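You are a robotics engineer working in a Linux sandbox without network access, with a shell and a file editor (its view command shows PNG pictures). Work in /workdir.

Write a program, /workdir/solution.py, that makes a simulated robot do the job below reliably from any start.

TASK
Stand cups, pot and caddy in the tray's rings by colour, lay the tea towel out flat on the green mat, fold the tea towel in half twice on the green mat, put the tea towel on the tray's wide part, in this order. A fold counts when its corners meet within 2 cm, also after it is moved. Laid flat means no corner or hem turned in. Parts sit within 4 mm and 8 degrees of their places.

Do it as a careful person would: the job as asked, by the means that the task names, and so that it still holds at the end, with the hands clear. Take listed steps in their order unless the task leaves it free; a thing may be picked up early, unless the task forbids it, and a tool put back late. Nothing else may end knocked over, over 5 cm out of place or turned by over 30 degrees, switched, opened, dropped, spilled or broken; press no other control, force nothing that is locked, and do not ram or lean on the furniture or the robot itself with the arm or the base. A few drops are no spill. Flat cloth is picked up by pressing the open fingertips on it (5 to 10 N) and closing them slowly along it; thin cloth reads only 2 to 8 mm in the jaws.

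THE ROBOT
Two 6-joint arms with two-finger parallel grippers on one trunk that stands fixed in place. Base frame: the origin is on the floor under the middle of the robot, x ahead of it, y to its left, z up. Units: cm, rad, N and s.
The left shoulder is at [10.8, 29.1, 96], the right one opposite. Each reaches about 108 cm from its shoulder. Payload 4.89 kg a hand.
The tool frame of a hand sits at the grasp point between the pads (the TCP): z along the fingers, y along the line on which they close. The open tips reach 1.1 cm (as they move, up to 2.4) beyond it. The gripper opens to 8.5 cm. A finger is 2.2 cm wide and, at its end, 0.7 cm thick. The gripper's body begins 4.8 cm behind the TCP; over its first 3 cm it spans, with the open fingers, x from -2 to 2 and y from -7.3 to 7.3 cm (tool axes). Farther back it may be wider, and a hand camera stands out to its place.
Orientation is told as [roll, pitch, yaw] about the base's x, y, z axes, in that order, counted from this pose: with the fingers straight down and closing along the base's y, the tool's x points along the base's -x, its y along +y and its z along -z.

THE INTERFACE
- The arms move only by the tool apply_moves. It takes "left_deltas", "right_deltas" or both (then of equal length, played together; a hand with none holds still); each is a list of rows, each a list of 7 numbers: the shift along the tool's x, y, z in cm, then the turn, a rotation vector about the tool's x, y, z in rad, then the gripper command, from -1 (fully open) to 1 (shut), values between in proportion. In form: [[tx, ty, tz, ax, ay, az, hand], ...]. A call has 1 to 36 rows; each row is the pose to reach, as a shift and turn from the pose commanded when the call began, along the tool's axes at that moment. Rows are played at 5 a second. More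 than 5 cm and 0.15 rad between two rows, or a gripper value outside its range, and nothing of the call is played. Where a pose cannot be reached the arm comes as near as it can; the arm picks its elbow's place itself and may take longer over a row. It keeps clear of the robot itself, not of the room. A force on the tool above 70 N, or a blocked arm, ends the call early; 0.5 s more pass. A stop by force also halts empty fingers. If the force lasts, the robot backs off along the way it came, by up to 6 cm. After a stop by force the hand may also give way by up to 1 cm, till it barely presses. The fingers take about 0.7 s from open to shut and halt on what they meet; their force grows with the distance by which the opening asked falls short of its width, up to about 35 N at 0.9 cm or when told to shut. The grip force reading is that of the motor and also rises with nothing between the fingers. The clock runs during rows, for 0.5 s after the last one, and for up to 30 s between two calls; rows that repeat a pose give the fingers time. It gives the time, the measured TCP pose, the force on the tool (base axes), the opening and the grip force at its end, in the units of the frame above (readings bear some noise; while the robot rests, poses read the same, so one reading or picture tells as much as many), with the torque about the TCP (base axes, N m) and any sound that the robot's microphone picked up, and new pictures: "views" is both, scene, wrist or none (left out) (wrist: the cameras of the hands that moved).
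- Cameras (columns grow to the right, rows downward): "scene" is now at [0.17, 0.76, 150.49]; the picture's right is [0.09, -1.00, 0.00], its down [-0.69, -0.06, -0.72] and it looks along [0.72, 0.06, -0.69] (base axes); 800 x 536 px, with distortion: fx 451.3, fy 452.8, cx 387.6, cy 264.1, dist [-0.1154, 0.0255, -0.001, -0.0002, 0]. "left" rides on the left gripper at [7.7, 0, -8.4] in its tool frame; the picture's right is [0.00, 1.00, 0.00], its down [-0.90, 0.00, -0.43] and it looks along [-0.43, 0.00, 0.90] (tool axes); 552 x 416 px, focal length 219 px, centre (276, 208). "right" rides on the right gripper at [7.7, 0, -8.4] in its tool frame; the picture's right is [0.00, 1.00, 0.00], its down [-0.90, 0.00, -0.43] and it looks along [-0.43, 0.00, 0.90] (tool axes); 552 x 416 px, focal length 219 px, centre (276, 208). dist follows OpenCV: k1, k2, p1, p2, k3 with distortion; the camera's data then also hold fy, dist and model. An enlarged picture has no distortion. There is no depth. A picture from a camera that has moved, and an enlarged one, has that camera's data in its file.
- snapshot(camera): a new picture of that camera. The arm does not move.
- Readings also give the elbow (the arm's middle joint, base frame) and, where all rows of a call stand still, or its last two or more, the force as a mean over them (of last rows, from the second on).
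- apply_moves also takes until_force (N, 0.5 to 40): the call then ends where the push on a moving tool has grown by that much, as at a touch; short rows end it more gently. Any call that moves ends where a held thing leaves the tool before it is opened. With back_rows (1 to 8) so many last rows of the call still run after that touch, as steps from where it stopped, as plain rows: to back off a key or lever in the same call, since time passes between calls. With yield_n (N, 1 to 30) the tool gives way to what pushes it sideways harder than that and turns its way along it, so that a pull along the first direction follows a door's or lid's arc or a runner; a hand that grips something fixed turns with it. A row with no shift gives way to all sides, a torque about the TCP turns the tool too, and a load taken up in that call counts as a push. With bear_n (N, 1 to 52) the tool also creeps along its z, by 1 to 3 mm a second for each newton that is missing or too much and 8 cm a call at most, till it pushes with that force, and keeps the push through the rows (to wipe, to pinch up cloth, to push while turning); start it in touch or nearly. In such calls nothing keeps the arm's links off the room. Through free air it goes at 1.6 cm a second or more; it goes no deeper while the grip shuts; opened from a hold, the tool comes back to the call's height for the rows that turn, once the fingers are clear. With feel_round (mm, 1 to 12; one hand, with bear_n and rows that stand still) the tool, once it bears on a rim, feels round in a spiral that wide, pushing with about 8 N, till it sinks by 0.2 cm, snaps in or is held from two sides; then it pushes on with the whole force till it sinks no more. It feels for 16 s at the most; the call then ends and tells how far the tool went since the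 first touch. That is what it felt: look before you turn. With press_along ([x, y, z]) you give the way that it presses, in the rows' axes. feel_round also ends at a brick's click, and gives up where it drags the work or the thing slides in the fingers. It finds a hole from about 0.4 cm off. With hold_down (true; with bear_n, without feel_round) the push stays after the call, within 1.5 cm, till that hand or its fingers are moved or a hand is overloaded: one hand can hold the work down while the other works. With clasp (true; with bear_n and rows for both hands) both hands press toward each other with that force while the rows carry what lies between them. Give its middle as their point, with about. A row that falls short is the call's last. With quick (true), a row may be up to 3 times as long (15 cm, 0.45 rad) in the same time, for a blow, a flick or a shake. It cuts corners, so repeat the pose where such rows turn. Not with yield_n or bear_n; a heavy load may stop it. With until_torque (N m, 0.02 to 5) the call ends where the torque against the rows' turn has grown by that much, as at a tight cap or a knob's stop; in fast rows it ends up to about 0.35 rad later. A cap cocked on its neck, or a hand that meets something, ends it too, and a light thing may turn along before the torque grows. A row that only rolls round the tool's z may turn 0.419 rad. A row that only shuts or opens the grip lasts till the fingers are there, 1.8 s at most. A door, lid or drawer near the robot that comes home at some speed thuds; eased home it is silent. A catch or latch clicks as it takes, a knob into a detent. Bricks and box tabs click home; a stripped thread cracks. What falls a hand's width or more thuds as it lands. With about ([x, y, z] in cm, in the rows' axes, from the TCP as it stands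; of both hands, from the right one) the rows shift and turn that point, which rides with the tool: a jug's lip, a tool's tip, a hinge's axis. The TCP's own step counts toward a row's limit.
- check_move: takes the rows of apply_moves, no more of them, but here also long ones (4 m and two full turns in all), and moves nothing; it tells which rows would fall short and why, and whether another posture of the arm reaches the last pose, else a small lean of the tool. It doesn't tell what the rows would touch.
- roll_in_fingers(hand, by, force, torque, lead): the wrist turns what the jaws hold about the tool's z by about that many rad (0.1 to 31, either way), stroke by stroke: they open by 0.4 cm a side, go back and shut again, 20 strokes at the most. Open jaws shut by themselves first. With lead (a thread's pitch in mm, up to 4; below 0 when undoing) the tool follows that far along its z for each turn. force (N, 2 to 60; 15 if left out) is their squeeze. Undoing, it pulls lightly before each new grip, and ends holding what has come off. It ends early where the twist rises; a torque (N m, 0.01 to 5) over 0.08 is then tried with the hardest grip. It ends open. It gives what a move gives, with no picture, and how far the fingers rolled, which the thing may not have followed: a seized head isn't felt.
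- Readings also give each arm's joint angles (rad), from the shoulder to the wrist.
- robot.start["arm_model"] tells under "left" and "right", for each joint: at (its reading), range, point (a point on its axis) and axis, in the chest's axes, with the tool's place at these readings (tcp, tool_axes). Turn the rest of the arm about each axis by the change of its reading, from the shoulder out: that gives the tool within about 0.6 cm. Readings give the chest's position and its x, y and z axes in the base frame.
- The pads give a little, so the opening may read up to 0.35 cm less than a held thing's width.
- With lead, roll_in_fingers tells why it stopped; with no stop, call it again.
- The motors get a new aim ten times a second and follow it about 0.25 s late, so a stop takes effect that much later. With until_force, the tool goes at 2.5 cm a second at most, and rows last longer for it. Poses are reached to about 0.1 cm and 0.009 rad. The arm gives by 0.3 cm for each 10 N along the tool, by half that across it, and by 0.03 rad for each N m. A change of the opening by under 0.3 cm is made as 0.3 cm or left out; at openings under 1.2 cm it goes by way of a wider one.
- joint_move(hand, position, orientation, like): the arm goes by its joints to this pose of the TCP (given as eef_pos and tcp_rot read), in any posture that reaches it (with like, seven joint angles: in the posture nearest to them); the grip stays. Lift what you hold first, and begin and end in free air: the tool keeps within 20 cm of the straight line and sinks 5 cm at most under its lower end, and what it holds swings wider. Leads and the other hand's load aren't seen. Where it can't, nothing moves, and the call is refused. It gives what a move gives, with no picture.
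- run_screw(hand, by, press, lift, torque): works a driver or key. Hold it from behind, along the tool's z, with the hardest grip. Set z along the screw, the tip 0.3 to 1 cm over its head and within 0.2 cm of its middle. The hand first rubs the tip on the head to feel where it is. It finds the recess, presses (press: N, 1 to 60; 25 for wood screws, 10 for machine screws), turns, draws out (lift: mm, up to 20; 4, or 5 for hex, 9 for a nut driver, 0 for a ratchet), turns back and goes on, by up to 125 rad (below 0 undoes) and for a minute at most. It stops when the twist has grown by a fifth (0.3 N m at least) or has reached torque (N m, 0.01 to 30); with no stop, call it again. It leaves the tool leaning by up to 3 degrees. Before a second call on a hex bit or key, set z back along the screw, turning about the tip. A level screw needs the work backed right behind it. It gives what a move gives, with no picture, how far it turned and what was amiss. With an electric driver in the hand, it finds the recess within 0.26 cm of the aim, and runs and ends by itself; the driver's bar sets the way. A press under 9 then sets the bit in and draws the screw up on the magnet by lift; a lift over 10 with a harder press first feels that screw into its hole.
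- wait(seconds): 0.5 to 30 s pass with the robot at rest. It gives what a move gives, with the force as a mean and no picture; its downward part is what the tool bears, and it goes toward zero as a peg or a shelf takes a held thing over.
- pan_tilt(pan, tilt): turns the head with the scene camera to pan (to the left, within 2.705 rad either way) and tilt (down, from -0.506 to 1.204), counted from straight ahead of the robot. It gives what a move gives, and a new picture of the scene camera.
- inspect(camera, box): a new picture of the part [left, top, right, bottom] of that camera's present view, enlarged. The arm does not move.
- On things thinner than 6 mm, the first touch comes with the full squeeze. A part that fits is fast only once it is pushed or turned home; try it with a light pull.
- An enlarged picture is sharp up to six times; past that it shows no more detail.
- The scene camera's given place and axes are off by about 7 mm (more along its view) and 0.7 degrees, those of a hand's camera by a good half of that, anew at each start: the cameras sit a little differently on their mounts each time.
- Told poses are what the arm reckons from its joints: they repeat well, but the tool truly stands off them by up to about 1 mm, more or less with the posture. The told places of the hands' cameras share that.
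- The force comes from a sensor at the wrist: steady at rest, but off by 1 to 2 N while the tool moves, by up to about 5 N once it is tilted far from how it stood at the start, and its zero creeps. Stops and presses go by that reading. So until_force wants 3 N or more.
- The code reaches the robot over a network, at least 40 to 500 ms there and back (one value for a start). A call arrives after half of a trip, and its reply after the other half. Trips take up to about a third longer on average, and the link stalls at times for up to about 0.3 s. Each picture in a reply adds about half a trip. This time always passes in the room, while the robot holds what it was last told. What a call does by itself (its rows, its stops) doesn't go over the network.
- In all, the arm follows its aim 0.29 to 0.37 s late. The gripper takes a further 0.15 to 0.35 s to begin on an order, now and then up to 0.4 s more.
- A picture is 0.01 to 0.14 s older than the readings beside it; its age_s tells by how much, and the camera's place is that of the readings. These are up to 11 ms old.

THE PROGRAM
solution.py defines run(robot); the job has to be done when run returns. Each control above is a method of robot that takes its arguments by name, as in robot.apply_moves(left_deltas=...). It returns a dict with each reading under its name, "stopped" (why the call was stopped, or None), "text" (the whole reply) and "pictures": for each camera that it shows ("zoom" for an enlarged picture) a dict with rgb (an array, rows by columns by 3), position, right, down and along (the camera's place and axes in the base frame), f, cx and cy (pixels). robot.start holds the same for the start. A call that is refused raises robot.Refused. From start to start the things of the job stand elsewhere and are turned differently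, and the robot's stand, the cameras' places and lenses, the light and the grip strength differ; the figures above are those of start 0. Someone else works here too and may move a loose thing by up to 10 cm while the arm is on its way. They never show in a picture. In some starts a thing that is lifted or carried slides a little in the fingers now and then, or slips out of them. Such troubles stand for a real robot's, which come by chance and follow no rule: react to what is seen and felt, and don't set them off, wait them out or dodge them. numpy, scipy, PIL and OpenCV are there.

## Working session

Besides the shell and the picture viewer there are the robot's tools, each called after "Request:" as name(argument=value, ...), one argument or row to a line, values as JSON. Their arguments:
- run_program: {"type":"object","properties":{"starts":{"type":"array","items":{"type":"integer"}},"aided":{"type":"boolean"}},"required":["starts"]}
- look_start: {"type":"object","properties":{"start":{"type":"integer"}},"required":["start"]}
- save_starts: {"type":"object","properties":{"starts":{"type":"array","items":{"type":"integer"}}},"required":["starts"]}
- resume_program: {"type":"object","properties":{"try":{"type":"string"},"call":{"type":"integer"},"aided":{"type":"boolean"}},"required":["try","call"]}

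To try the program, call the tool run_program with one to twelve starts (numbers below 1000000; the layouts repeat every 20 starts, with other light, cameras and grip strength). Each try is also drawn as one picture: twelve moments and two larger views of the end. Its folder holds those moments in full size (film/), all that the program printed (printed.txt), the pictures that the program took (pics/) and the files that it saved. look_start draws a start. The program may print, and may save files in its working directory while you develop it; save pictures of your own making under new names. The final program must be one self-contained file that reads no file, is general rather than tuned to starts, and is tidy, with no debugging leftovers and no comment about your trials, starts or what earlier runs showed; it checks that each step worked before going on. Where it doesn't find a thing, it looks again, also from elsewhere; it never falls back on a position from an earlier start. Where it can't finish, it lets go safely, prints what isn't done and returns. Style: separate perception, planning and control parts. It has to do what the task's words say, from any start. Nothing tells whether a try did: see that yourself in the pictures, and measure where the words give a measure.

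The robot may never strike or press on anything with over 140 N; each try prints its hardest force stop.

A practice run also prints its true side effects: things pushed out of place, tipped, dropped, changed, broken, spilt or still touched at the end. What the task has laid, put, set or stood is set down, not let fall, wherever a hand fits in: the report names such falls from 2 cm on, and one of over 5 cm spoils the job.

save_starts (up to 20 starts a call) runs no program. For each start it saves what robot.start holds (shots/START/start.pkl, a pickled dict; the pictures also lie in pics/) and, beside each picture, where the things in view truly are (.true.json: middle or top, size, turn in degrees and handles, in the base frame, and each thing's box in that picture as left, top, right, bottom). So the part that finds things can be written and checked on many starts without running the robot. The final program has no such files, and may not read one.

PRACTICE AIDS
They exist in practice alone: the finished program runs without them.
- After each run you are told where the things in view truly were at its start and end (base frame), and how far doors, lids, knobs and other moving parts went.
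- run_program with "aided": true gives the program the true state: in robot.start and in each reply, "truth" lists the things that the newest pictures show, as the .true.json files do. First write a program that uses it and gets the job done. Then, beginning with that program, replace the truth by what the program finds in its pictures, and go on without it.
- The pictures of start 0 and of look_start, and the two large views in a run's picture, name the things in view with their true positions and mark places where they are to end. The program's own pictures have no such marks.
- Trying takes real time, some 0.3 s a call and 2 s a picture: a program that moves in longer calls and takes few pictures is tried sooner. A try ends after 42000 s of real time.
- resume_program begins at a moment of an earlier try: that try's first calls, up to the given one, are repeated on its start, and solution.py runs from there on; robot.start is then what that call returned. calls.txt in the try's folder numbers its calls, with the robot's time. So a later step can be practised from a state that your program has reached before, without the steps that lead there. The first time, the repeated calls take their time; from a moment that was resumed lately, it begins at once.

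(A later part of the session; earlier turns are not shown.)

```bash
cd /workdir; cat src/26* src/30* src/40*
```

```text
# ======================================================================================
# Perception: cups, pot, caddy and tray
# ======================================================================================

@dataclass(frozen=True)
class Kind:
    """A round thing: its body's profile and the level circles seen on it, as (height, radius)."""
    name: str
    count: int
    has_colour: object
    profile: tuple
    circles: tuple
    height: float

    @property
    def radius(self):
        return max(radius for _, radius in self.profile)

    def outline(self, view, foot):
        return joined([silhouette(view, foot, self.profile, 40)]
                      + [circle(foot + z * UP, radius, round(8 * radius) + 4)
                         for z, radius in self.circles])


CUP = Kind("cup", 2, is_green, ((0, 2.05), (0.6, 2.22), (2, 2.65), (3.5, 2.76), (5.13, 2.8)),
           ((5.13, 2.8), (5.13, 2.48)), 5.2)
POT = Kind("pot", 1, is_white, ((0, 2.33), (0.8, 2.55), (1.7, 2.68), (2.6, 2.72), (4.24, 2.62)),
           ((4.24, 2.62), (5.45, 0.61)), 5.7)
CADDY = Kind("caddy", 1, is_red, ((0, 2.33), (4.9, 2.45), (5.68, 2.45)), ((5.68, 2.45),), 5.7)
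KINDS = (CUP, POT, CADDY)


@dataclass(eq=False)
class Thing:
    kind: Kind
    foot: np.ndarray
    score: float = 0.0


@dataclass
class Tray:
    """The tray; `yaw` points from its rings to its wide part."""
    centre: np.ndarray
    yaw: float
    table_z: float

    HALF, WALL, HEIGHT, FLOOR = 14.2, 0.6, 1.95, 0.6
    RING_ROW, RING_PITCH, RING_HEIGHT, RING_RADII = 10.16, 6.8, 1.32, (2.51, 2.96)
    DIVIDER = (6.17, 6.67)

    @property
    def floor_z(self):
        return self.table_z + self.FLOOR

    @property
    def footprint(self):
        return Rectangle(self.centre, heading(self.yaw), 2 * self.HALF, 2 * self.HALF)

    @property
    def wide_part(self):
        inner, divider = self.HALF - self.WALL, self.DIVIDER[0]
        return Rectangle(self.centre + (inner - divider) / 2 * heading(self.yaw),
                         left_of(heading(self.yaw)), 2 * inner, inner + divider)

    def seat(self, ring):
        """The middle of a ring's floor."""
        ahead = heading(self.yaw)
        return at_height(self.centre - self.RING_ROW * ahead
                         + (ring - 1.5) * self.RING_PITCH * left_of(ahead), self.floor_z)

    def ground_at(self, xy):
        return self.floor_z if self.footprint.margin(xy) > 0 else self.table_z

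    def outline(self, fine=True):
        """The top edges of rings and walls, or only their middle lines."""
        def edges_of(pair):
            return pair if fine else [np.mean(pair)]

        ahead = at_height(heading(self.yaw), 0.0)
        aside = np.cross(UP, ahead)
        top = at_height(self.centre, self.table_z + self.HEIGHT)
        parts = [circle(self.seat(ring) + (self.RING_HEIGHT - self.FLOOR) * UP, radius, 24)
                 for ring in range(4) for radius in edges_of(self.RING_RADII)]
        walls = [(sign * offset * out, run) for out, run in ((ahead, aside), (aside, ahead))
                 for sign in (-1, 1) for offset in edges_of((self.HALF - self.WALL, self.HALF))]
        walls += [(-offset * ahead, aside) for offset in edges_of(self.DIVIDER)]
        stations = np.linspace(-12, 12, 14)[:, None]
        parts += [(top + middle + stations * run, np.tile(run, (14, 1))) for middle, run in walls]
        return joined(parts)


def hidden_by(view, points, things):
    """Which points lie behind any of the things, as a camera sees them."""
    hidden = np.zeros(len(points), bool)
    for thing in things:
        for z in np.arange(0.0, thing.kind.height + 0.6, 1.0) + thing.foot[2]:
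            share = (z - points[:, 2]) / (view.position[2] - points[:, 2])
            crossing = points[:, :2] + share[:, None] * (view.position[:2] - points[:, :2])
            near = np.linalg.norm(crossing - thing.foot[:2], axis=1) < thing.kind.radius + 0.3
            hidden |= near & (share > 0)
    return hidden


def refine_tray(views, tray, things=(), reach=0.8):
    """The tray's exact pose near a guess, and how well it fits (0 to 1)."""
    def posed(pose):
        return Tray(pose[:2], pose[2] / 10, tray.table_z)

    def outline_in(view, pose):
        points, tangents = posed(pose).outline()
        shown = ~hidden_by(view, points, things) & view.project(points)[1]
        return points[shown], tangents[shown]

    def moved(points, pose, change):
        pivot = at_height(pose[:2], 0.0)
        return (points - pivot) @ turn(change[2] / 10 * UP).T + pivot + at_height(change, 0.0)

    def best_near(edge_maps, pose, span, step):
        shifts, options = square_of_shifts(span, step), []
        for twist in np.arange(-span, span + step / 2, step):
            scores = best_agreement(edge_maps, lambda view: outline_in(view, pose + twist * UP),
                                    shifts)
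            options.append((scores.max(), pose + shifts[np.argmax(scores)] + twist * UP))
        return max(options, key=lambda option: option[0])

    edge_maps = [Edges(view, at_height(tray.centre, tray.table_z), 0.05) for view in views]
    pose = best_near(edge_maps, np.r_[tray.centre, 10 * tray.yaw], reach, 0.1)[1]
    pose = fit_outline(edge_maps, outline_in, moved, pose, (0.18, 0.12))
    return posed(pose), best_near(edge_maps, pose, 0.0, 1.0)[0]


def find_tray(views, low, high, z):
    """The tray within a region, or None."""
    tops = [TopView(view, low, high, z + 1.2, 0.5) for view in views]
    wood = np.mean([np.float32(is_wood(top.rgb) & top.seen) for top in tops], axis=0)
    inside, around = disc(27), disc(42) - np.pad(disc(36), 6)
    density = (cv2.filter2D(wood, -1, inside / inside.sum(), borderType=cv2.BORDER_CONSTANT)
               - cv2.filter2D(wood, -1, around / around.sum(), borderType=cv2.BORDER_CONSTANT) / 2)
    centre = tops[0].place(np.unravel_index(np.argmax(density), density.shape))
    edge_maps = [Edges(view, at_height(centre, z), 0.4) for view in views]
    shifts, options = square_of_shifts(4.0, 0.5), []
    for yaw in np.radians(np.arange(0, 360, 3)):
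        outline = Tray(centre, yaw, z).outline(fine=False)
        scores = best_agreement(edge_maps, lambda view: outline, shifts)
        options.append((scores.max(), Tray(centre + shifts[np.argmax(scores), :2], yaw, z)))
    tray, fit = refine_tray(views, max(options, key=lambda option: option[0])[1])
    return tray if fit > 0.35 else None


def ring_kinds(views, tray):
    """The kind of thing whose colour each ring's floor has; None if they don't make the set."""
    votes = np.zeros((4, len(KINDS)))
    for view, ring in itertools.product(views, range(4)):
        colours, seen = view.sample(view.rgb, tray.seat(ring) + square_of_shifts(1.0, 0.5))
        votes[ring] += [(kind.has_colour(colours) & seen).sum() for kind in KINDS]
    kinds = [KINDS[index] for index in np.argmax(votes, axis=1)]
    return kinds if all(kinds.count(kind) == kind.count for kind in KINDS) else None


def colour_share(views, kind, feet):
    """How much of the flank has the kind's colour, if such a thing stood at each foot."""
    matching, shown = np.zeros(len(feet)), np.zeros(len(feet))
    for view in views:
        facing = at_height(view.position - feet, 0.0)
        facing /= np.linalg.norm(facing, axis=1, keepdims=True)
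        aside = np.cross(UP, facing)
        spots = np.array([feet + 1.6 * facing + step * aside + z * UP
                          for step in (-1.2, 0.0, 1.2) for z in (2.0, 3.3)])
        colours, seen = view.sample(view.rgb, spots)
        matching += (kind.has_colour(colours) & seen).sum(axis=0)
        shown += seen.sum(axis=0)
    return matching / np.maximum(shown, 6)


def refine_thing(views, thing, reach, plane=np.eye(3)[:2]):
    """A thing's exact place near a guess, with how well it fits (0 to 1).

    It is looked for along the two directions of plane: over the table, unless told otherwise.
    """
    kind, shifts = thing.kind, square_of_shifts(reach, 0.1)[:, :2] @ plane
    edge_maps = [Edges(view, thing.foot, 0.06) for view in views]
    scores = best_agreement(edge_maps, lambda view: kind.outline(view, thing.foot), shifts)
    foot = fit_outline(edge_maps, kind.outline,
                       lambda points, _, change: points + plane @ change @ plane,
                       thing.foot + shifts[np.argmax(scores)], (0.2, 0.12))
    score = best_agreement(edge_maps, lambda view: kind.outline(view, foot), np.zeros((1, 3)))
    return Thing(kind, foot, float(score[0]))


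def search_kind(views, kind, low, high, tray):
    """Places in a region where a thing of this kind seems to stand, the likeliest first."""
    block = 4.8
    edge_maps = [Edges(view, at_height((low + high) / 2, tray.table_z), 0.22) for view in views]
    shifts, candidates = square_of_shifts(block / 2, 0.3), []
    for xy in itertools.product(*(np.arange(a + block / 2, b, block) for a, b in zip(low, high))):
        middle = at_height(xy, tray.ground_at(xy))
        likely = shifts[colour_share(views, kind, middle + shifts) > 0.45]
        if len(likely):
            scores = best_agreement(edge_maps, lambda view: kind.outline(view, middle), likely)
            candidates.append(Thing(kind, middle + likely[np.argmax(scores)], scores.max()))
    found = []
    for rough in apart(candidates)[:kind.count + 3]:
        foot = at_height(rough.foot, tray.ground_at(rough.foot))
        found.append(refine_thing(views, Thing(kind, foot), 0.5))
    return [thing for thing in apart(found) if thing.score > 0.3]


def apart(things):
    """The things by falling score, without those that overlap a better one."""
    kept = []
    for thing in sorted(things, key=lambda thing: -thing.score):
        if all(distance(thing.foot[:2], other.foot[:2]) > 4.5 for other in kept):
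            kept.append(thing)
    return kept


def find_things(views, low, high, tray):
    """The cups, pot and caddy that stand in a region; some may be missing."""
    found = apart(thing for kind in KINDS for thing in search_kind(views, kind, low, high, tray))
    return [thing for kind in KINDS
            for thing in [other for other in found if other.kind is kind][:kind.count]]


# ======================================================================================
# Perception: the towel
# ======================================================================================

TOWEL_LENGTH, TOWEL_WIDTH = 43.5, 29.0
TOWEL_AREA = TOWEL_LENGTH * TOWEL_WIDTH
STRIPE_PITCH, STRIPE_WIDTH = 4.83, 1.2


def thin_blue(rgb, seen, cell):
    """Which cells of a top view are blue and too narrow for anything but a stripe."""
    blue = is_blue(rgb) & seen
    return blue & ~opened(blue, 2.0 / cell)


def stripe_spots(view, low, high, z, spacing=2.0):
    """Places at height z in a region where the towel's blue stripes are seen."""
    top = TopView(view, low, high, z, 0.25)
    stripes = thin_blue(top.rgb, top.seen, top.cell)
    spots = top.grid[stripes & heaviest_patch(closed(stripes, 12), stripes)]
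    return spacing * np.unique(np.rint(spots / spacing), axis=0)


def stripes_end(spots, outward):
    """Where the stripes of a heap end on one side, and the way that they run there."""
    near_end = spots[spots @ outward > (spots @ outward).max() - 5.0]
    gaps = (near_end[:, None] - near_end).reshape(-1, 2)
    gaps = gaps[np.linalg.norm(gaps, axis=1) < 3.0]
    way = np.linalg.eigh(gaps.T @ gaps + 0.1 * len(gaps) * np.outer(outward, outward))[1][:, 1]
    way = way * np.sign(way @ outward)
    last = near_end[near_end @ way > (near_end @ way).max() - 3.0] @ left_of(way)
    return (near_end @ way).max() * way + (last.min() + last.max()) / 2 * left_of(way), way


@dataclass(eq=False)
class Tip:
    """A point of the towel's outline that juts out, with the directions of its two edges.

    likeness (0 to 1) tells how much it looks like one of the towel's own corners; then
    `along` follows the long hem.
    """
    place: np.ndarray
    along: np.ndarray
    across: np.ndarray
    likeness: float


class TowelView:
    """The towel's outline and stripes, as one view shows them on a plain, level ground."""

    CELL = 0.15

    def __init__(self, view, ground, z, has_ground_colour):
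        corners = ground.corners(2.0)
        self.top = top = TopView(view, corners.min(axis=0), corners.max(axis=0), z + 0.15, self.CELL)
        rgb = cv2.GaussianBlur(top.rgb, (0, 0), 0.8)
        within = (ground.margin(top.grid) > 0.35) & top.seen
        self.stripes = thin_blue(rgb, within, self.CELL)
        self.bare = has_ground_colour(rgb) & within
        if self.bare.any():
            tints = np.stack(chroma(rgb), axis=-1)
            usual = np.median(tints[self.bare], axis=0)
            self.bare &= tints @ usual > usual @ usual / 2
        cloth = heaviest_patch(opened(within & ~self.bare, 2), self.stripes)
        self.outline = self.trace_outline(cloth) if (cloth & self.stripes).any() else np.zeros((0, 2))
        cloth = np.zeros(cloth.shape, np.uint8)
        if len(self.outline):
            self.outline = self.sharpened(self.outline, view, z + 0.15)
            cv2.fillPoly(cloth, [np.int32(np.rint((self.outline - top.low) / self.CELL))[:, ::-1]], 1)
        self.area = cloth.sum() * self.CELL ** 2
        self.is_open = self.area > 0.75 * TOWEL_AREA
        self.depth = (ndimage.distance_transform_edt(cloth)
                      - ndimage.distance_transform_edt(1 - cloth)) * self.CELL

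    def trace_outline(self, cloth, step=0.2):
        """Evenly spaced points round the cloth, counterclockwise."""
        contours = cv2.findContours(np.uint8(cloth), cv2.RETR_EXTERNAL, cv2.CHAIN_APPROX_NONE)[0]
        points = self.top.place(max(contours, key=len)[::-1, 0, ::-1])
        points = ndimage.gaussian_filter1d(points, 1.0, axis=0, mode="wrap")
        if cv2.contourArea(np.float32(points), oriented=True) < 0:
            points = points[::-1]
        travelled = np.r_[0, np.cumsum(np.linalg.norm(np.diff(points, axis=0), axis=1))]
        stations = np.arange(0, travelled[-1], step)
        return np.stack([np.interp(stations, travelled, axis) for axis in points.T], axis=1)

    @staticmethod
    def sharpened(outline, view, z):
        """The outline, moved sideways to where the picture changes most steeply."""
        tangents = ndimage.gaussian_filter1d(outline, 2.0, axis=0, order=1, mode="wrap")
        normals = tangents[:, ::-1] * (1, -1) / (np.linalg.norm(tangents, axis=1)[:, None] + 1e-9)
        offsets = np.arange(-0.9, 0.61, 0.05)
        colours = view.sample(view.rgb, at_height(
            outline[:, None] + offsets[:, None] * normals[:, None], z))[0]
        steepness = np.linalg.norm(ndimage.gaussian_filter1d(colours, 1.5, axis=1, order=1), axis=2)
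        shifts = offsets[np.argmax(steepness * (np.abs(offsets + 0.1) < 0.45), axis=1)]
        return outline + ndimage.median_filter(shifts, 7, mode="wrap")[:, None] * normals

    def rectangle(self):
        """The rectangle that fits the outline best, and how far the two are apart at most."""
        def shaped(values):
            return Rectangle(values[:2], heading(values[2]), *values[3:])

        rough = Rectangle.around(self.outline)
        best = shaped(optimize.least_squares(
            lambda values: shaped(values).margin(self.outline),
            [*rough.centre, angle_of(rough.along), rough.length, rough.width],
            loss="soft_l1", f_scale=0.2).x)
        gaps = np.linalg.norm(best.corners()[:, None] - self.outline, axis=2).min(axis=1)
        return best, max(np.abs(best.margin(self.outline)).max(), gaps.max())

    def stripe_normals(self):
        """The direction across each stripe as a complex number of twice its angle; else zero."""
        dx, dy = np.gradient(ndimage.gaussian_filter(np.float32(self.stripes), 2.0))
        doubled = ndimage.gaussian_filter((dx + 1j * dy) ** 2, 4.0)
        return self.stripes * doubled / (np.abs(doubled) + 1e-9)

    def striped_share(self, start, end):
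        """The share of a line beside which stripes run along it, as they do by an open long hem."""
        across = left_of(unit(end - start))
        normals = self.top.lookup(self.stripe_normals, np.linspace(start, end, 24)[2:-2, None]
                                  + np.arange(-5.5, 5.6, 0.3)[:, None] * across)
        return ((normals / complex(*across) ** 2).real > 0.8).any(axis=1).mean()

    def tips(self):
        """The outline's jutting points."""
        ahead, behind = (np.roll(self.outline, shift, axis=0) - self.outline for shift in (-10, 10))
        angles = (np.arctan2(*behind.T[::-1]) - np.arctan2(*ahead.T[::-1])) % (2 * math.pi)
        sharpest = (angles == ndimage.minimum_filter1d(angles, 15, mode="wrap")) & (angles < 2.35)
        return [self.tip_at(index) for index in np.flatnonzero(sharpest)]

    def tip_at(self, index):
        """The tip at a point of the outline, read as the kind of corner that it resembles most."""
        sides = [self.outline.take(index + way * np.arange(3, 19), axis=0, mode="wrap")
                 for way in (1, -1)]
        lines = [(side.mean(axis=0), unit(side[8:].mean(axis=0) - side[:8].mean(axis=0)))
                 for side in sides]
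        (a, first), (b, second) = lines
        crossing = a + first * np.linalg.lstsq(np.c_[first, -second], b - a, rcond=None)[0][0]
        place = crossing if distance(crossing, self.outline[index]) < 0.8 else self.outline[index]
        bend = max(np.abs((side - middle) @ left_of(way)).max()
                   for side, (middle, way) in zip(sides, lines))
        squareness = math.exp(-(first @ second / 0.45) ** 2 - (bend / 0.5) ** 2)
        squareness *= self.top.lookup(self.bare, place - 0.7 * unit(first + second))
        return max((Tip(place, along, across, squareness * self.match(place, along, across, blue_hem))
                    for along, across in ((first, second), (second, first))
                    for blue_hem in (True, False)), key=lambda tip: tip.likeness)

    def match(self, corner, along, across, blue_hem):
        """How well (0 to 1) the stripes next to a point are those at a corner of the towel."""
        def blue_at(depths):
            runs = np.linspace(0.6, 3.6, 11)[:, None, None]
            return self.top.lookup(self.stripes, corner + runs * along + depths[:, None] * across)

        white_width = STRIPE_PITCH - STRIPE_WIDTH
        stripe = (0.0 if blue_hem else white_width) + STRIPE_WIDTH * np.array([0.15, 0.5, 0.85])
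        gap = (STRIPE_WIDTH if blue_hem else 0.0) + np.linspace(0.5, white_width - 0.7, 6)
        return float(blue_at(stripe).any(axis=1).mean() * (1 - blue_at(gap).mean()) ** 4)


# ======================================================================================
# Planning: what the arms reach, and the hand's shape
# ======================================================================================

HANDS = ("left", "right")
CAMERA_PLACE = np.array([7.7, 0.0, -8.4])
CAMERA_AXES = np.array([[0.0, 1.0, 0.0], [-0.903, 0.0, -0.43], [-0.43, 0.0, 0.903]])
CAMERA_AIM = np.array([-0.243, 0.0, 0.97])
FINGER_HALF_WIDTH, FINGER_THICKNESS = 1.1, 0.75


class Trouble(Exception):
    """A step cannot go on as it was planned."""


class Arm:
    """Which poses one arm can take, from the robot's description of its joints."""

    def __init__(self, start, hand):
        model = start["arm_model"][hand]
        points, axes = np.array(model["point"], float), np.array(model["axis"], float)
        tcp, fingers = np.array(model["tcp"], float), np.array(model["tool_axes"][2], float)
        links = np.diff(points[[1, 3, 4]], axis=0)
        self.base = points[0] + start["chest position"]
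        self.span = np.linalg.norm(np.cross(links, axes[1]), axis=1).sum()
        self.wrist_length = abs((points[6] - points[5]) @ axes[5])
        self.hand_length = (tcp - points[5]) @ fingers
        self.side_offset = (tcp - self.hand_length * fingers - points[0]) @ axes[1]
        self.roll_limit = model["range"][6][1] - 0.15
        self.turns_yaw = np.array([axes[0, 2], 0, 0, 0, 0, 0, axes[6, 2]])

    def rough_yaw(self, joint_angles):
        """The hand's yaw with its whole turns, which the orientation alone doesn't tell."""
        return float(self.turns_yaw @ joint_angles)

    def outward(self, place):
        return unit(place[:2] - self.base[:2])

    def reaches(self, pose, spare=1.2):
        fingers = pose.axes[:, 2]
        wrist = pose.position - self.hand_length * fingers - self.base
        azimuth = angle_of(wrist) - math.asin(self.side_offset / max(math.hypot(*wrist[:2]), 20))
        hinge = at_height(left_of(heading(azimuth)), 0.0)
        forearm_end = wrist - self.wrist_length * unit(np.cross(fingers, hinge))
        stretch = np.linalg.norm(np.cross(forearm_end, hinge))
        return stretch < self.span - spare and abs(pose.yaw - azimuth) < self.roll_limit

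    def placing(self, tool_point, place, yaw, lean=(0.0, 0.0)):
        """The pose that puts a tool point at a place, leaned outward as far as that takes."""
        for extra in np.arange(0.0, 1.2, 0.04):
            pose = Pose.placing(tool_point, place, yaw, lean + extra * self.outward(place))
            if self.reaches(pose):
                return pose
        raise Trouble(f"{np.round(place)} is out of reach")

    def eased(self, pose):
        """The pose itself or, if it is a little too far, leaned outward about the fingertips."""
        if self.reaches(pose, 0.7):
            return pose
        return self.placing(SHUT_TIP, pose.place_of(SHUT_TIP), pose.yaw, pose.lean)

    def viewpoint(self, target, standoff, yaw=0.0, tilt=0.0):
        """A pose from which the hand's camera has the target in view, clear of the fingers."""
        return self.placing(CAMERA_PLACE + standoff * CAMERA_AIM, target, yaw, tilt * heading(yaw))


def tip_reach(opening):
    """How far the fingertips stand out beyond the TCP."""
    return math.sqrt(5.7 ** 2 - (opening / 2 - 0.5) ** 2) - 3.3


SHUT_TIP = tip_reach(0.0) * UP


def hand_shape(opening):
    """The hand as balls in tool axes: their centres and radii."""
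    tip, inner = tip_reach(opening), opening / 2
    balls = [(x, side * (inner + y), tip - back, 0.0) for side in (-1, 1)
             for x in (-FINGER_HALF_WIDTH, 0.0, FINGER_HALF_WIDTH)
             for y in (0.0, FINGER_THICKNESS) for back in (0.0, 1.2, 2.4, 3.6)]
    balls += [(x, side * (inner + y), tip - back, 0.7) for side in (-1, 1) for x in (-0.7, 0.7)
              for y, back in ((1.0, 4.4), (1.8, 5.4), (2.4, 6.8))]
    balls += [(0.0, y, -6.8, 2.0) for y in np.linspace(-inner - 1, inner + 1, 5)]
    balls += [(0.0, 0.0, z, 4.2) for z in (-11.0, -15.0, -19.0)] + [(0.0, 0.0, -24.0, 6.0)]
    balls += [(CAMERA_PLACE[0], y, CAMERA_PLACE[2] - 1.0, 2.8) for y in (-1.0, 1.0)]
    balls = np.array(balls)
    return balls[:, :3], balls[:, 3]


def path_rows(paths, pace):
    """Poses for each row along the hands' paths, evenly spaced and gentle at both ends."""
    rows = {hand: [] for hand in paths}
    legs = len(next(iter(paths.values()))) - 1
    for leg in range(legs):
        ends = {hand: path[leg:leg + 2] for hand, path in paths.items()}
        count = math.ceil(max(max(distance(a.position, b.position) / pace, a.turn_to(b) / 0.14)
                              for a, b in ends.values()) + 1e-6)
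        marks = list(np.arange(1.0, count + 1))
        if count > 1:
            marks = [0.4] * (leg == 0) + marks[:-1] + [count - 0.4] * (leg == legs - 1) + marks[-1:]
        for hand, (a, b) in ends.items():
            rows[hand] += [a.toward(b, mark / count) for mark in marks]
    return rows
```

```bash
cd /workdir; cat src/42* src/44* src/46* src/60*
```

```text
# ======================================================================================
# Planning: how to hold a round thing on its way to a ring
# ======================================================================================

PAD_POINT = np.array([0.0, 0.0, 0.9])
CARRY_HEIGHT = 7.2
PICK_GAP, RELEASE_GAP, SQUEEZE = 1.6, 0.6, 0.7


@dataclass
class Grasp:
    """Jaws round an upright thing, leaned about their closing line so that it stays upright."""
    yaw: float
    lean: float
    lift: float = 0.0

    @property
    def foot_in_hand(self):
        """Where the thing's foot is meant to be, in tool axes."""
        sine, cosine = math.sin(self.lean), math.cos(self.lean)
        height = 1.95 + self.lift + cosine + FINGER_HALF_WIDTH * abs(sine)
        return PAD_POINT + height * np.array([sine, 0.0, cosine])

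    def holding(self, tool_point, place):
        return Pose.placing(tool_point, place, self.yaw, self.lean * heading(self.yaw))

    def pose(self, foot):
        return self.holding(self.foot_in_hand, foot)


class Obstacles:
    """What stands on the table: the tray, upright things and the heaped towel."""

    def __init__(self, tray, things, towel_spots):
        self.tray = tray
        self.posts = np.array([[*thing.foot[:2], thing.kind.radius, thing.foot[2] + thing.kind.height]
                               for thing in things]).reshape(-1, 4)
        self.soft_posts = np.array([[*spot, 1.5, tray.table_z + 5.0]
                                    for spot in towel_spots]).reshape(-1, 4)

    @staticmethod
    def room(aside, above):
        return np.hypot(np.maximum(aside, 0), np.maximum(above, 0)) + np.minimum(
            np.maximum(aside, above), 0)

    def room_to_posts(self, posts, centres, radii):
        aside = np.linalg.norm(centres[:, None, :2] - posts[:, :2], axis=2) - posts[:, 2]
        room = self.room(aside, centres[:, 2:] - posts[:, 3]) - radii[:, None]
        return room.min(initial=math.inf)

    def leave_room_for(self, pinch):
        """Whether a hand that pinches cloth is clear of the things and of the tray's walls."""
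        centres, radii = hand_shape(pinch.opening)
        room = max(-self.tray.footprint.margin(pinch.spot), self.tray.wide_part.margin(pinch.spot))
        return (room > pinch.opening / 2 + 1.3
                and self.room_to_posts(self.posts, pinch.pose.place_of(centres), radii) > 0.5)

    def crowding(self, pose, shape):
        """A cost for how near the hand comes to anything; infinite where it would touch."""
        centres, radii = pose.place_of(shape[0]), shape[1]
        heights = centres[:, 2] - self.tray.table_z
        to_tray = self.room(-self.tray.footprint.margin(centres), heights - Tray.HEIGHT)
        to_things = self.room_to_posts(self.posts, centres, radii)
        to_flats = (np.minimum(to_tray, heights) - radii).min()
        if min(to_things, to_flats) < 0.25:
            return math.inf
        return (0.5 / min(to_things, 1.8) + 0.1 / min(to_flats, 0.6)
                + 0.15 * max(0.0, -self.room_to_posts(self.soft_posts, centres, radii)))


def plan_carry(arm, thing, goal, obstacles):
    """The cheapest way to bring a thing to a goal: cost, grasp at its place, grasp at the goal."""
    def options(foot, gap, lean, lift):
        shape = hand_shape(2 * thing.kind.radius + gap)
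        rise = (obstacles.tray.table_z + CARRY_HEIGHT - foot[2]) * UP
        for yaw in np.arange(-3.2, 3.2, 0.16):
            grasp = Grasp(yaw, lean, lift)
            pose = grasp.pose(foot)
            if arm.reaches(pose.shifted(rise), 1.5) and arm.reaches(pose, 1.5):
                cost = obstacles.crowding(pose, shape) + 0.04 * abs(yaw)
                if cost < math.inf:
                    yield cost, grasp

    best = (math.inf, None, None)
    for lean, lift in sorted(itertools.product(np.arange(-0.9, 0.91, 0.1), (0.0, 0.6)),
                             key=lambda pair: abs(pair[0])):
        extra = 1.2 * lean ** 2 + 0.5 * lift
        if extra < best[0]:
            ends = itertools.product(options(thing.foot, PICK_GAP, lean, lift),
                                     options(goal, RELEASE_GAP, lean, lift))
            plans = [(extra + a + b + 0.06 * abs(pick.yaw - place.yaw), pick, place)
                     for (a, pick), (b, place) in ends]
            best = min(plans + [best], key=lambda plan: plan[0])
    return best


def ring_order(arm, tray):
    """The rings along their row from the far end on, so that the hand needn't reach over any."""
    far_first = distance(tray.seat(0), arm.base) > distance(tray.seat(3), arm.base)
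    return (0, 1, 2, 3) if far_first else (3, 2, 1, 0)


# ======================================================================================
# Planning: where to pinch the towel
# ======================================================================================

AHEAD, LEFTWARD = np.array([1.0, 0.0]), np.array([0.0, 1.0])
SIDE = {"left": 1, "right": -1}
TRAIL = {hand: unit([0.35, side]) for hand, side in SIDE.items()}  # from a hand to the tail it lays
PINCH_OPENINGS = {1: 3.5, 2: 6.0, 4: 8.0}  # by layers: only a high ridge takes the lower ones along


@dataclass
class Pinch:
    """Open fingertips set down at a spot; the ridge that they raise has the hand's yaw."""
    arm: Arm
    spot: np.ndarray
    ridge: np.ndarray
    opening: float
    pose: Pose

    def at(self, xy, z, turned=0.0, lean=(0.0, 0.0)):
        """The pose that has the shut fingertips at another place."""
        return self.arm.placing(SHUT_TIP, at_height(xy, z), self.pose.yaw + turned, np.array(lean))


def turn_between(first, second):
    return wrap(angle_of(second) - angle_of(first))


def plan_pinch(arm, spot, ridge, z, opening, later_ridge=None):
    """The handiest way to set both fingertips down astride a ridge, or None; and its cost.

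    The hand leans only about its closing line. With a later ridge, it may face either way,
    and has room to be turned to that.
    """
    half_turns = (0,) if later_ridge is None else (0, -1, 1, -2, 2)
    turned = 0.0 if later_ridge is None else turn_between(ridge, later_ridge)
    best = (None, math.inf)
    for half_turn, lean in itertools.product(half_turns, np.arange(-0.7, 0.71, 0.05)):
        yaw = angle_of(ridge) + half_turn * math.pi
        cost = 2 * lean ** 2 + 0.3 * (half_turn % 2) + 0.03 * abs(yaw)
        if cost < best[1] and abs(yaw + turned) < arm.roll_limit - 0.7:
            tips = at_height(spot, z + FINGER_HALF_WIDTH * abs(math.sin(lean)))
            pose = Pose.placing(tip_reach(opening) * UP, tips, yaw, lean * heading(yaw))
            if arm.reaches(pose) and arm.reaches(pose.shifted(4.0 * UP)):
                best = (Pinch(arm, spot, ridge, opening, pose), cost)
    return best


def spot_near(towel, tip, ridge, opening, spare):
    """The place next to a tip at which both fingertips come down well within the cloth."""
    spots = tip.place + square_of_shifts(7.0, 0.2)[:, :2]
    pads = np.array([a * FINGER_HALF_WIDTH * ridge + b * opening / 2 * left_of(ridge)
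                     for a in (-1, 1) for b in (-1, 1)])
    depths = towel.top.lookup(towel.depth, spots[:, None] + pads).min(axis=1)
    return spots[np.argmin(np.linalg.norm(spots - tip.place, axis=1)
                           + 4.0 * spare * np.maximum(spare - depths, 0))]


class Misses:
    """Where the towel was tried in vain; there the next pinch goes further in, and wider."""

    def __init__(self):
        self.places = []

    def count(self, place):
        return sum(distance(place, other) < 6.0 for other in self.places)

    def spot_and_opening(self, towel, tip, ridge):
        count = min(self.count(tip.place), 3)
        opening = PINCH_OPENINGS[1] + 0.7 * count
        return spot_near(towel, tip, ridge, opening, 0.75 + 0.4 * count), opening


def plan_spread(arms, towel, z, misses):
    """Pinches at the two tips that are likeliest to be the ends of a long hem, or None; and the
    way in which to lay the towel out, which is such that the hem leads and doesn't fold back."""
    best = (0.0, None, None)
    for pair in itertools.permutations(towel.tips(), 2):
        span, line = distance(pair[0].place, pair[1].place), unit(pair[0].place - pair[1].place)
        may_be_hem = span < TOWEL_LENGTH + 2
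        if span < TOWEL_WIDTH + 1 or line[1] < 0.3 or (towel.is_open and not may_be_hem):
            continue
        corners = [tip for hand, tip in zip(HANDS, pair) if -SIDE[hand] * tip.along @ line > 0.92]
        as_hem = (may_be_hem * (1 + 2 * sum(tip.likeness for tip in corners))
                  * towel.striped_share(pair[0].place, pair[1].place) ** 2)
        merit = (math.prod((0.4 + tip.likeness) * 0.6 ** misses.count(tip.place) for tip in pair)
                 * (0.5 + as_hem) * min(span / TOWEL_LENGTH, 1) ** 3)
        pinches = {}
        for hand, tip in zip(HANDS, pair):
            ridge = -SIDE[hand] * line
            spot, opening = misses.spot_and_opening(towel, tip, ridge)
            pinches[hand], cost = plan_pinch(arms[hand], spot, ridge, z, opening,
                                             -SIDE[hand] * LEFTWARD)
            merit *= math.exp(-0.5 * cost)
        if merit > best[0]:
            body_is_near = sum(tip.likeness * tip.across @ left_of(line) for tip in corners) > 0.5
            best = (merit, pinches, AHEAD if body_is_near else -AHEAD)
    return best[1:]


def plan_lift(arms, towel, z, misses):
    """A hand and its pinch at the tip that is likeliest to be a corner, or None."""
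    best = (0.0, None)
    for tip, hand in itertools.product(towel.tips(), HANDS):
        ridge = unit(tip.along + tip.across)
        spot, opening = misses.spot_and_opening(towel, tip, ridge)
        pinch, cost = plan_pinch(arms[hand], spot, ridge, z, opening, TRAIL[hand])
        merit = ((0.3 + tip.likeness) * distance(tip.place, towel.outline.mean(axis=0))
                 * 0.5 ** misses.count(tip.place) * math.exp(-cost))
        if merit > best[0]:
            best = (merit, (hand, pinch))
    return best[1]


def plan_fetch(arm, spots, obstacles, misses):
    """A pinch on a heap that is known by its stripes: at its left end, else where there is room."""
    heap = Rectangle.around(spots)
    end, outward = stripes_end(spots, heap.along * np.sign(heap.along[1]))
    places = [end - inset * outward for inset in (2.6, 4.0)]
    places += sorted(spots[::max(len(spots) // 40, 1)], key=lambda spot: distance(spot, end))
    for spot in places[min(misses.count(end), 1):]:
        opening = PINCH_OPENINGS[1] + 1.2 * min(misses.count(spot), 3)
        z = obstacles.tray.ground_at(spot)
        pinch, _ = plan_pinch(arm, spot, -outward, z, opening, TRAIL["left"])
        if pinch and misses.count(spot) < 4 and obstacles.leave_room_for(pinch):
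            return pinch
    return None


def plan_slide(arms, towel, way, goal_x, least, z):
    """First and last poses of hands that press near the towel's leading corners and slide
    them the given way, to goal_x but at least so far."""
    inside = towel.top.grid[towel.depth > 2.7]
    spots = {hand: inside[np.argmax(inside @ (way + SIDE[hand] * LEFTWARD))] for hand in HANDS}
    if spots["left"][1] - spots["right"][1] < 20:
        raise Trouble("the towel offers no two corners to slide it by")
    wanted = np.array([(goal_x - spot[0]) * way[0] - 2.7 for spot in spots.values()])
    shifts = np.clip(wanted.mean(), least, 12.0) + np.clip(wanted - wanted.mean(), -2.0, 2.0)
    slides = {}
    for (hand, spot), shift in zip(spots.items(), shifts):
        ends = at_height([spot, spot + shift * way], 0.0)
        farther = ends[np.argmax(ends[:, 0])]
        pinch, _ = plan_pinch(arms[hand], farther[:2], AHEAD, z, PINCH_OPENINGS[1])
        if pinch is None:
            raise Trouble("the towel's far side is out of reach")
        slides[hand] = [pinch.pose.shifted(end - farther) for end in ends]
    return slides


def plan_crease(arms, middle, way, length, z, layers):
    """Pinches near both ends of a crease that is to be, or None. `way` points to the left hand's."""
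    pinches = {}
    for hand in HANDS:
        ridge = -SIDE[hand] * way if abs(way[1]) > 0.7 else way * np.sign(way[0])
        spot = middle + SIDE[hand] * (length / 2 - 1.6 - 0.2 * layers) * way
        pinches[hand], _ = plan_pinch(arms[hand], spot, ridge, z, PINCH_OPENINGS[layers])
    return pinches if all(pinches.values()) else None


# ======================================================================================
# Planning: the paths that lay, fold and drag the towel
# ======================================================================================

@dataclass
class Hold:
    """Two pinches that are carried as one. A bearing is that from the right one to the left."""
    pinches: dict

    def __post_init__(self):
        left, right = (self.pinches[hand].spot for hand in HANDS)
        self.middle, self.bearing = (left + right) / 2, angle_of(left - right)
        self.span = distance(left, right)

    def paths(self, stations):
        """Each hand's poses at stations of middle, z, bearing and, if given, lean."""
        return {hand: [pinch.at(middle + SIDE[hand] * self.span / 2 * heading(bearing), z,
                                wrap(bearing - self.bearing), *lean)
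                       for middle, z, bearing, *lean in stations]
                for hand, pinch in self.pinches.items()}

    def lifting(self, middle, bearing, table_z, height):
        """Stations that lift the cloth clear and then bring it over another place."""
        return [(self.middle + gone * (middle - self.middle), table_z + risen * height,
                 self.bearing + gone * wrap(bearing - self.bearing))
                for gone, risen in ((0.0, 0.3), (0.1, 0.8), (0.5, 1.0), (1.0, 1.0))]


def laying_track(hang, drag, last_height):
    """(Distance gone, height) of a hand that lays hanging cloth out behind itself and drags it
    on a little, which smooths its tail."""
    return [(0.3 * hang + 1.0, 0.8 * hang), (0.85 * hang + 1.0, 0.2 * hang + 1.0),
            (hang + drag - 2.0, last_height + 1.0), (hang + drag, last_height)]


def rounded(corners):
    """A smooth path along a polygon."""
    points = np.array(corners, float)
    for _ in range(3):
        cuts = np.minimum(0.25, 6.0 / np.linalg.norm(np.diff(points, axis=0), axis=1))[:, None]
        steps = np.diff(points, axis=0) * cuts
        inner = np.stack([points[:-1] + steps, points[1:] - steps], axis=1).reshape(-1, 2)
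        points = np.vstack([points[:1], inner[1:-1], points[-1:]])
    return points


def trailing_headings(path, first, length=7.0):
    """The headings along a path of something that is towed and starts with the first."""
    headings = [first]
    for step in np.diff(path, axis=0):
        askew = wrap(angle_of(step) - headings[-1])
        headings.append(headings[-1] + askew * (1 - math.exp(-np.linalg.norm(step) / length)))
    return headings


def way_into(tray):
    """The direction in which to enter the wide part, over one of its short sides."""
    along = tray.wide_part.along
    return along * np.sign(along @ (AHEAD + LEFTWARD))


def towing_track(tray, start, first_heading, lead):
    """(Place, z, heading) of a hand that tows the folded towel low over the table and the rim.

    It ends as far beyond the wide part's middle as the hand leads the towel's middle. Hanging
    freely, the layers would shift against each other.
    """
    way, middle = way_into(tray), tray.wide_part.centre
    corners = rounded([start, middle - (Tray.HALF + 11.0) * way, middle + lead * way])
    gone = np.r_[0, np.cumsum(np.linalg.norm(np.diff(corners, axis=0), axis=1))]
    stations = np.linspace(0, gone[-1], int(gone[-1] / 2.2) + 2)
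    path = np.stack([np.interp(stations, gone, axis) for axis in corners.T], axis=1)
    past_rim = stations - (gone[-1] - lead - Tray.HALF)
    heights = np.interp(past_rim, (-14.0, -5.0, 3.0, Tray.HALF + lead), (3.0, 6.3, 6.3, 2.2))
    return list(zip(path, tray.table_z + heights, trailing_headings(path, first_heading)))


# ======================================================================================
# Control: arms, grippers and cameras
# ======================================================================================

BRISK, STEADY, GENTLE = 4.8, 3.0, 1.0
PARKED = {"left": Pose([48.0, 62.0, 104.0]), "right": Pose([50.0, -50.0, 104.0])}


class Rig:
    """The robot, commanded in poses of the base frame. Paces are in cm a row."""

    def __init__(self, robot):
        self.robot, self.reply = robot, robot.start
        self.arms = {hand: Arm(robot.start, hand) for hand in HANDS}
        self.asked = {hand: min(FULLY_OPEN, self.opening(hand)) for hand in HANDS}
        self.lenses = dict(robot.start["pictures"])
        self.mounts = {camera: np.zeros(6) for camera in self.lenses}
        self.whites = {camera: white_of(picture["rgb"]) for camera, picture in self.lenses.items()}

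    def call(self, control, **arguments):
        try:
            return getattr(self.robot, control)(**arguments)
        except self.robot.Refused as refusal:
            raise Trouble(f"{control} was refused ({refusal})") from None

    def pose(self, hand):
        return Pose.from_readings(self.reply[hand + "_eef_pos"], self.reply[hand + "_tcp_rot"],
                                  self.arms[hand].rough_yaw(self.reply[hand + "_joint angles"]))

    def opening(self, hand):
        return self.reply[hand + "_width"]

    def force(self, hand):
        return np.array(self.reply[hand + "_ft_force"], float)

    def tip(self, hand):
        return self.pose(hand).place_of(tip_reach(self.opening(hand)) * UP)

    @staticmethod
    def row(base, pose, opening):
        return [*map(float, (pose.position - base.position) @ base.axes),
                *map(float, Rotation.from_matrix(base.axes.T @ pose.axes).as_rotvec()),
                float(1 - 2 * opening / FULLY_OPEN)]

    def play(self, rows, **options):
        """Plays rows of poses, in as many calls as it takes; tells whether they all ran."""
        while any(rows.values()):
            bases = {hand: self.pose(hand) for hand in rows}
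            count = min(len(list(itertools.takewhile(lambda pose: bases[hand].turn_to(pose) < 2.4,
                                                     rows[hand][:36]))) for hand in rows)
            deltas = {hand + "_deltas": [self.row(bases[hand], pose, self.asked[hand])
                                         for pose in poses[:count]] for hand, poses in rows.items()}
            self.reply = self.call("apply_moves", **deltas, **options)
            if self.reply["stopped"]:
                return False
            for hand, poses in rows.items():
                if distance(self.pose(hand).position, poses[count - 1].position) > 1.5:
                    raise Trouble(f"the {hand} arm fell short of a pose")
            rows = {hand: poses[count:] for hand, poses in rows.items()}
        return True

    def move(self, paths, pace=BRISK):
        """Moves one hand or both together along lists of poses."""
        paths = {hand: [self.pose(hand), *map(self.arms[hand].eased, path)]
                 for hand, path in paths.items()}
        if paths and not self.play(path_rows(paths, pace)):
            raise Trouble(self.reply["stopped"])

    def go(self, hand, *poses, pace=BRISK):
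        self.move({hand: poses}, pace)

    def go_until_touch(self, hand, *poses, pace, force=4.0):
        """Moves along poses; tells whether the hand met something on the way."""
        return not self.play(path_rows({hand: [self.pose(hand), *poses]}, pace), until_force=force)

    def feel_for_hole(self, hand):
        """Presses what the hand holds down and feels round until it sinks."""
        pose = self.pose(hand)
        self.play({hand: [pose] * 2}, bear_n=8.0, feel_round=5.0,
                  press_along=[*map(float, -UP @ pose.axes)])

    def preset(self, hands, opening):
        """Asks for an opening that the jaws take during the next move."""
        self.asked.update({hand: opening for hand in hands})

    def grip(self, hands, opening):
        """Sets the opening of the hands' jaws and waits for them."""
        self.preset(hands, opening)
        self.play({hand: [self.pose(hand)] for hand in hands})

    def sweep_jaws(self, hands, opening, press, lead):
        """Shuts the jaws, or opens them from shut, slowly and with their tips pressing down.

        With a lead other than zero, only the finger on that side moves over the ground.
        """
        count, deltas = round(max(opening, *map(self.asked.get, hands)) / 0.45) - 1, {}
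        for hand in hands:
            base, wide = self.pose(hand), max(opening, self.asked[hand])
            steps = [wide, wide, *np.linspace(wide, 1.3, count), 0.0, 0.0][::-1 if opening else 1]
            deltas[hand + "_deltas"] = [
                self.row(base, base.shifted(at_height(lead, 0.0) * (step - steps[0]) / 2), step)
                for step in steps]
        self.reply = self.call("apply_moves", **deltas, bear_n=press)
        self.preset(hands, opening)

    def rise(self, hands, z, pace=STEADY):
        """Lifts the hands that are lower than z straight up to that height."""
        poses = {hand: self.pose(hand) for hand in hands}
        self.move({hand: [pose.raised_to(z)] for hand, pose in poses.items()
                   if pose.position[2] < z - 1}, pace)

    def park(self, hands):
        self.move({hand: [PARKED[hand]] for hand in hands})

    def turn_head(self, pan, tilt):
        self.reply = self.call("pan_tilt", pan=pan, tilt=tilt)
        self.lenses["scene"] = self.reply["pictures"]["scene"]

    def picture(self, camera, framing=None):
        """A new picture; enlarged round the points of framing, if they are given."""
        if framing is None:
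            return self.call("snapshot", camera=camera)["pictures"][camera]
        lens = self.lenses[camera]
        if camera in HANDS:
            pose = self.pose(camera)
            axes = zip(("right", "down", "along"), CAMERA_AXES @ pose.axes.T)
            lens = dict(lens, position=pose.place_of(CAMERA_PLACE), **dict(axes))
        pixels = View(lens, self.mounts[camera]).project(framing)[0]
        size = np.array(lens["rgb"].shape[1::-1])
        half = size / 2 * np.clip((np.ptp(pixels, axis=0) / size).max(), 0.17, 0.98)
        middle = np.clip((pixels.min(axis=0) + pixels.max(axis=0)) / 2, half, size - half)
        box = [int(round(value)) for value in (*(middle - half), *(middle + half))]
        return self.call("inspect", camera=camera, box=box)["pictures"]["zoom"]

    def look(self, camera, framing=None):
        return View(self.picture(camera, framing), self.mounts[camera], self.whites[camera],
                    self.opening(camera) if camera in HANDS else None)
```

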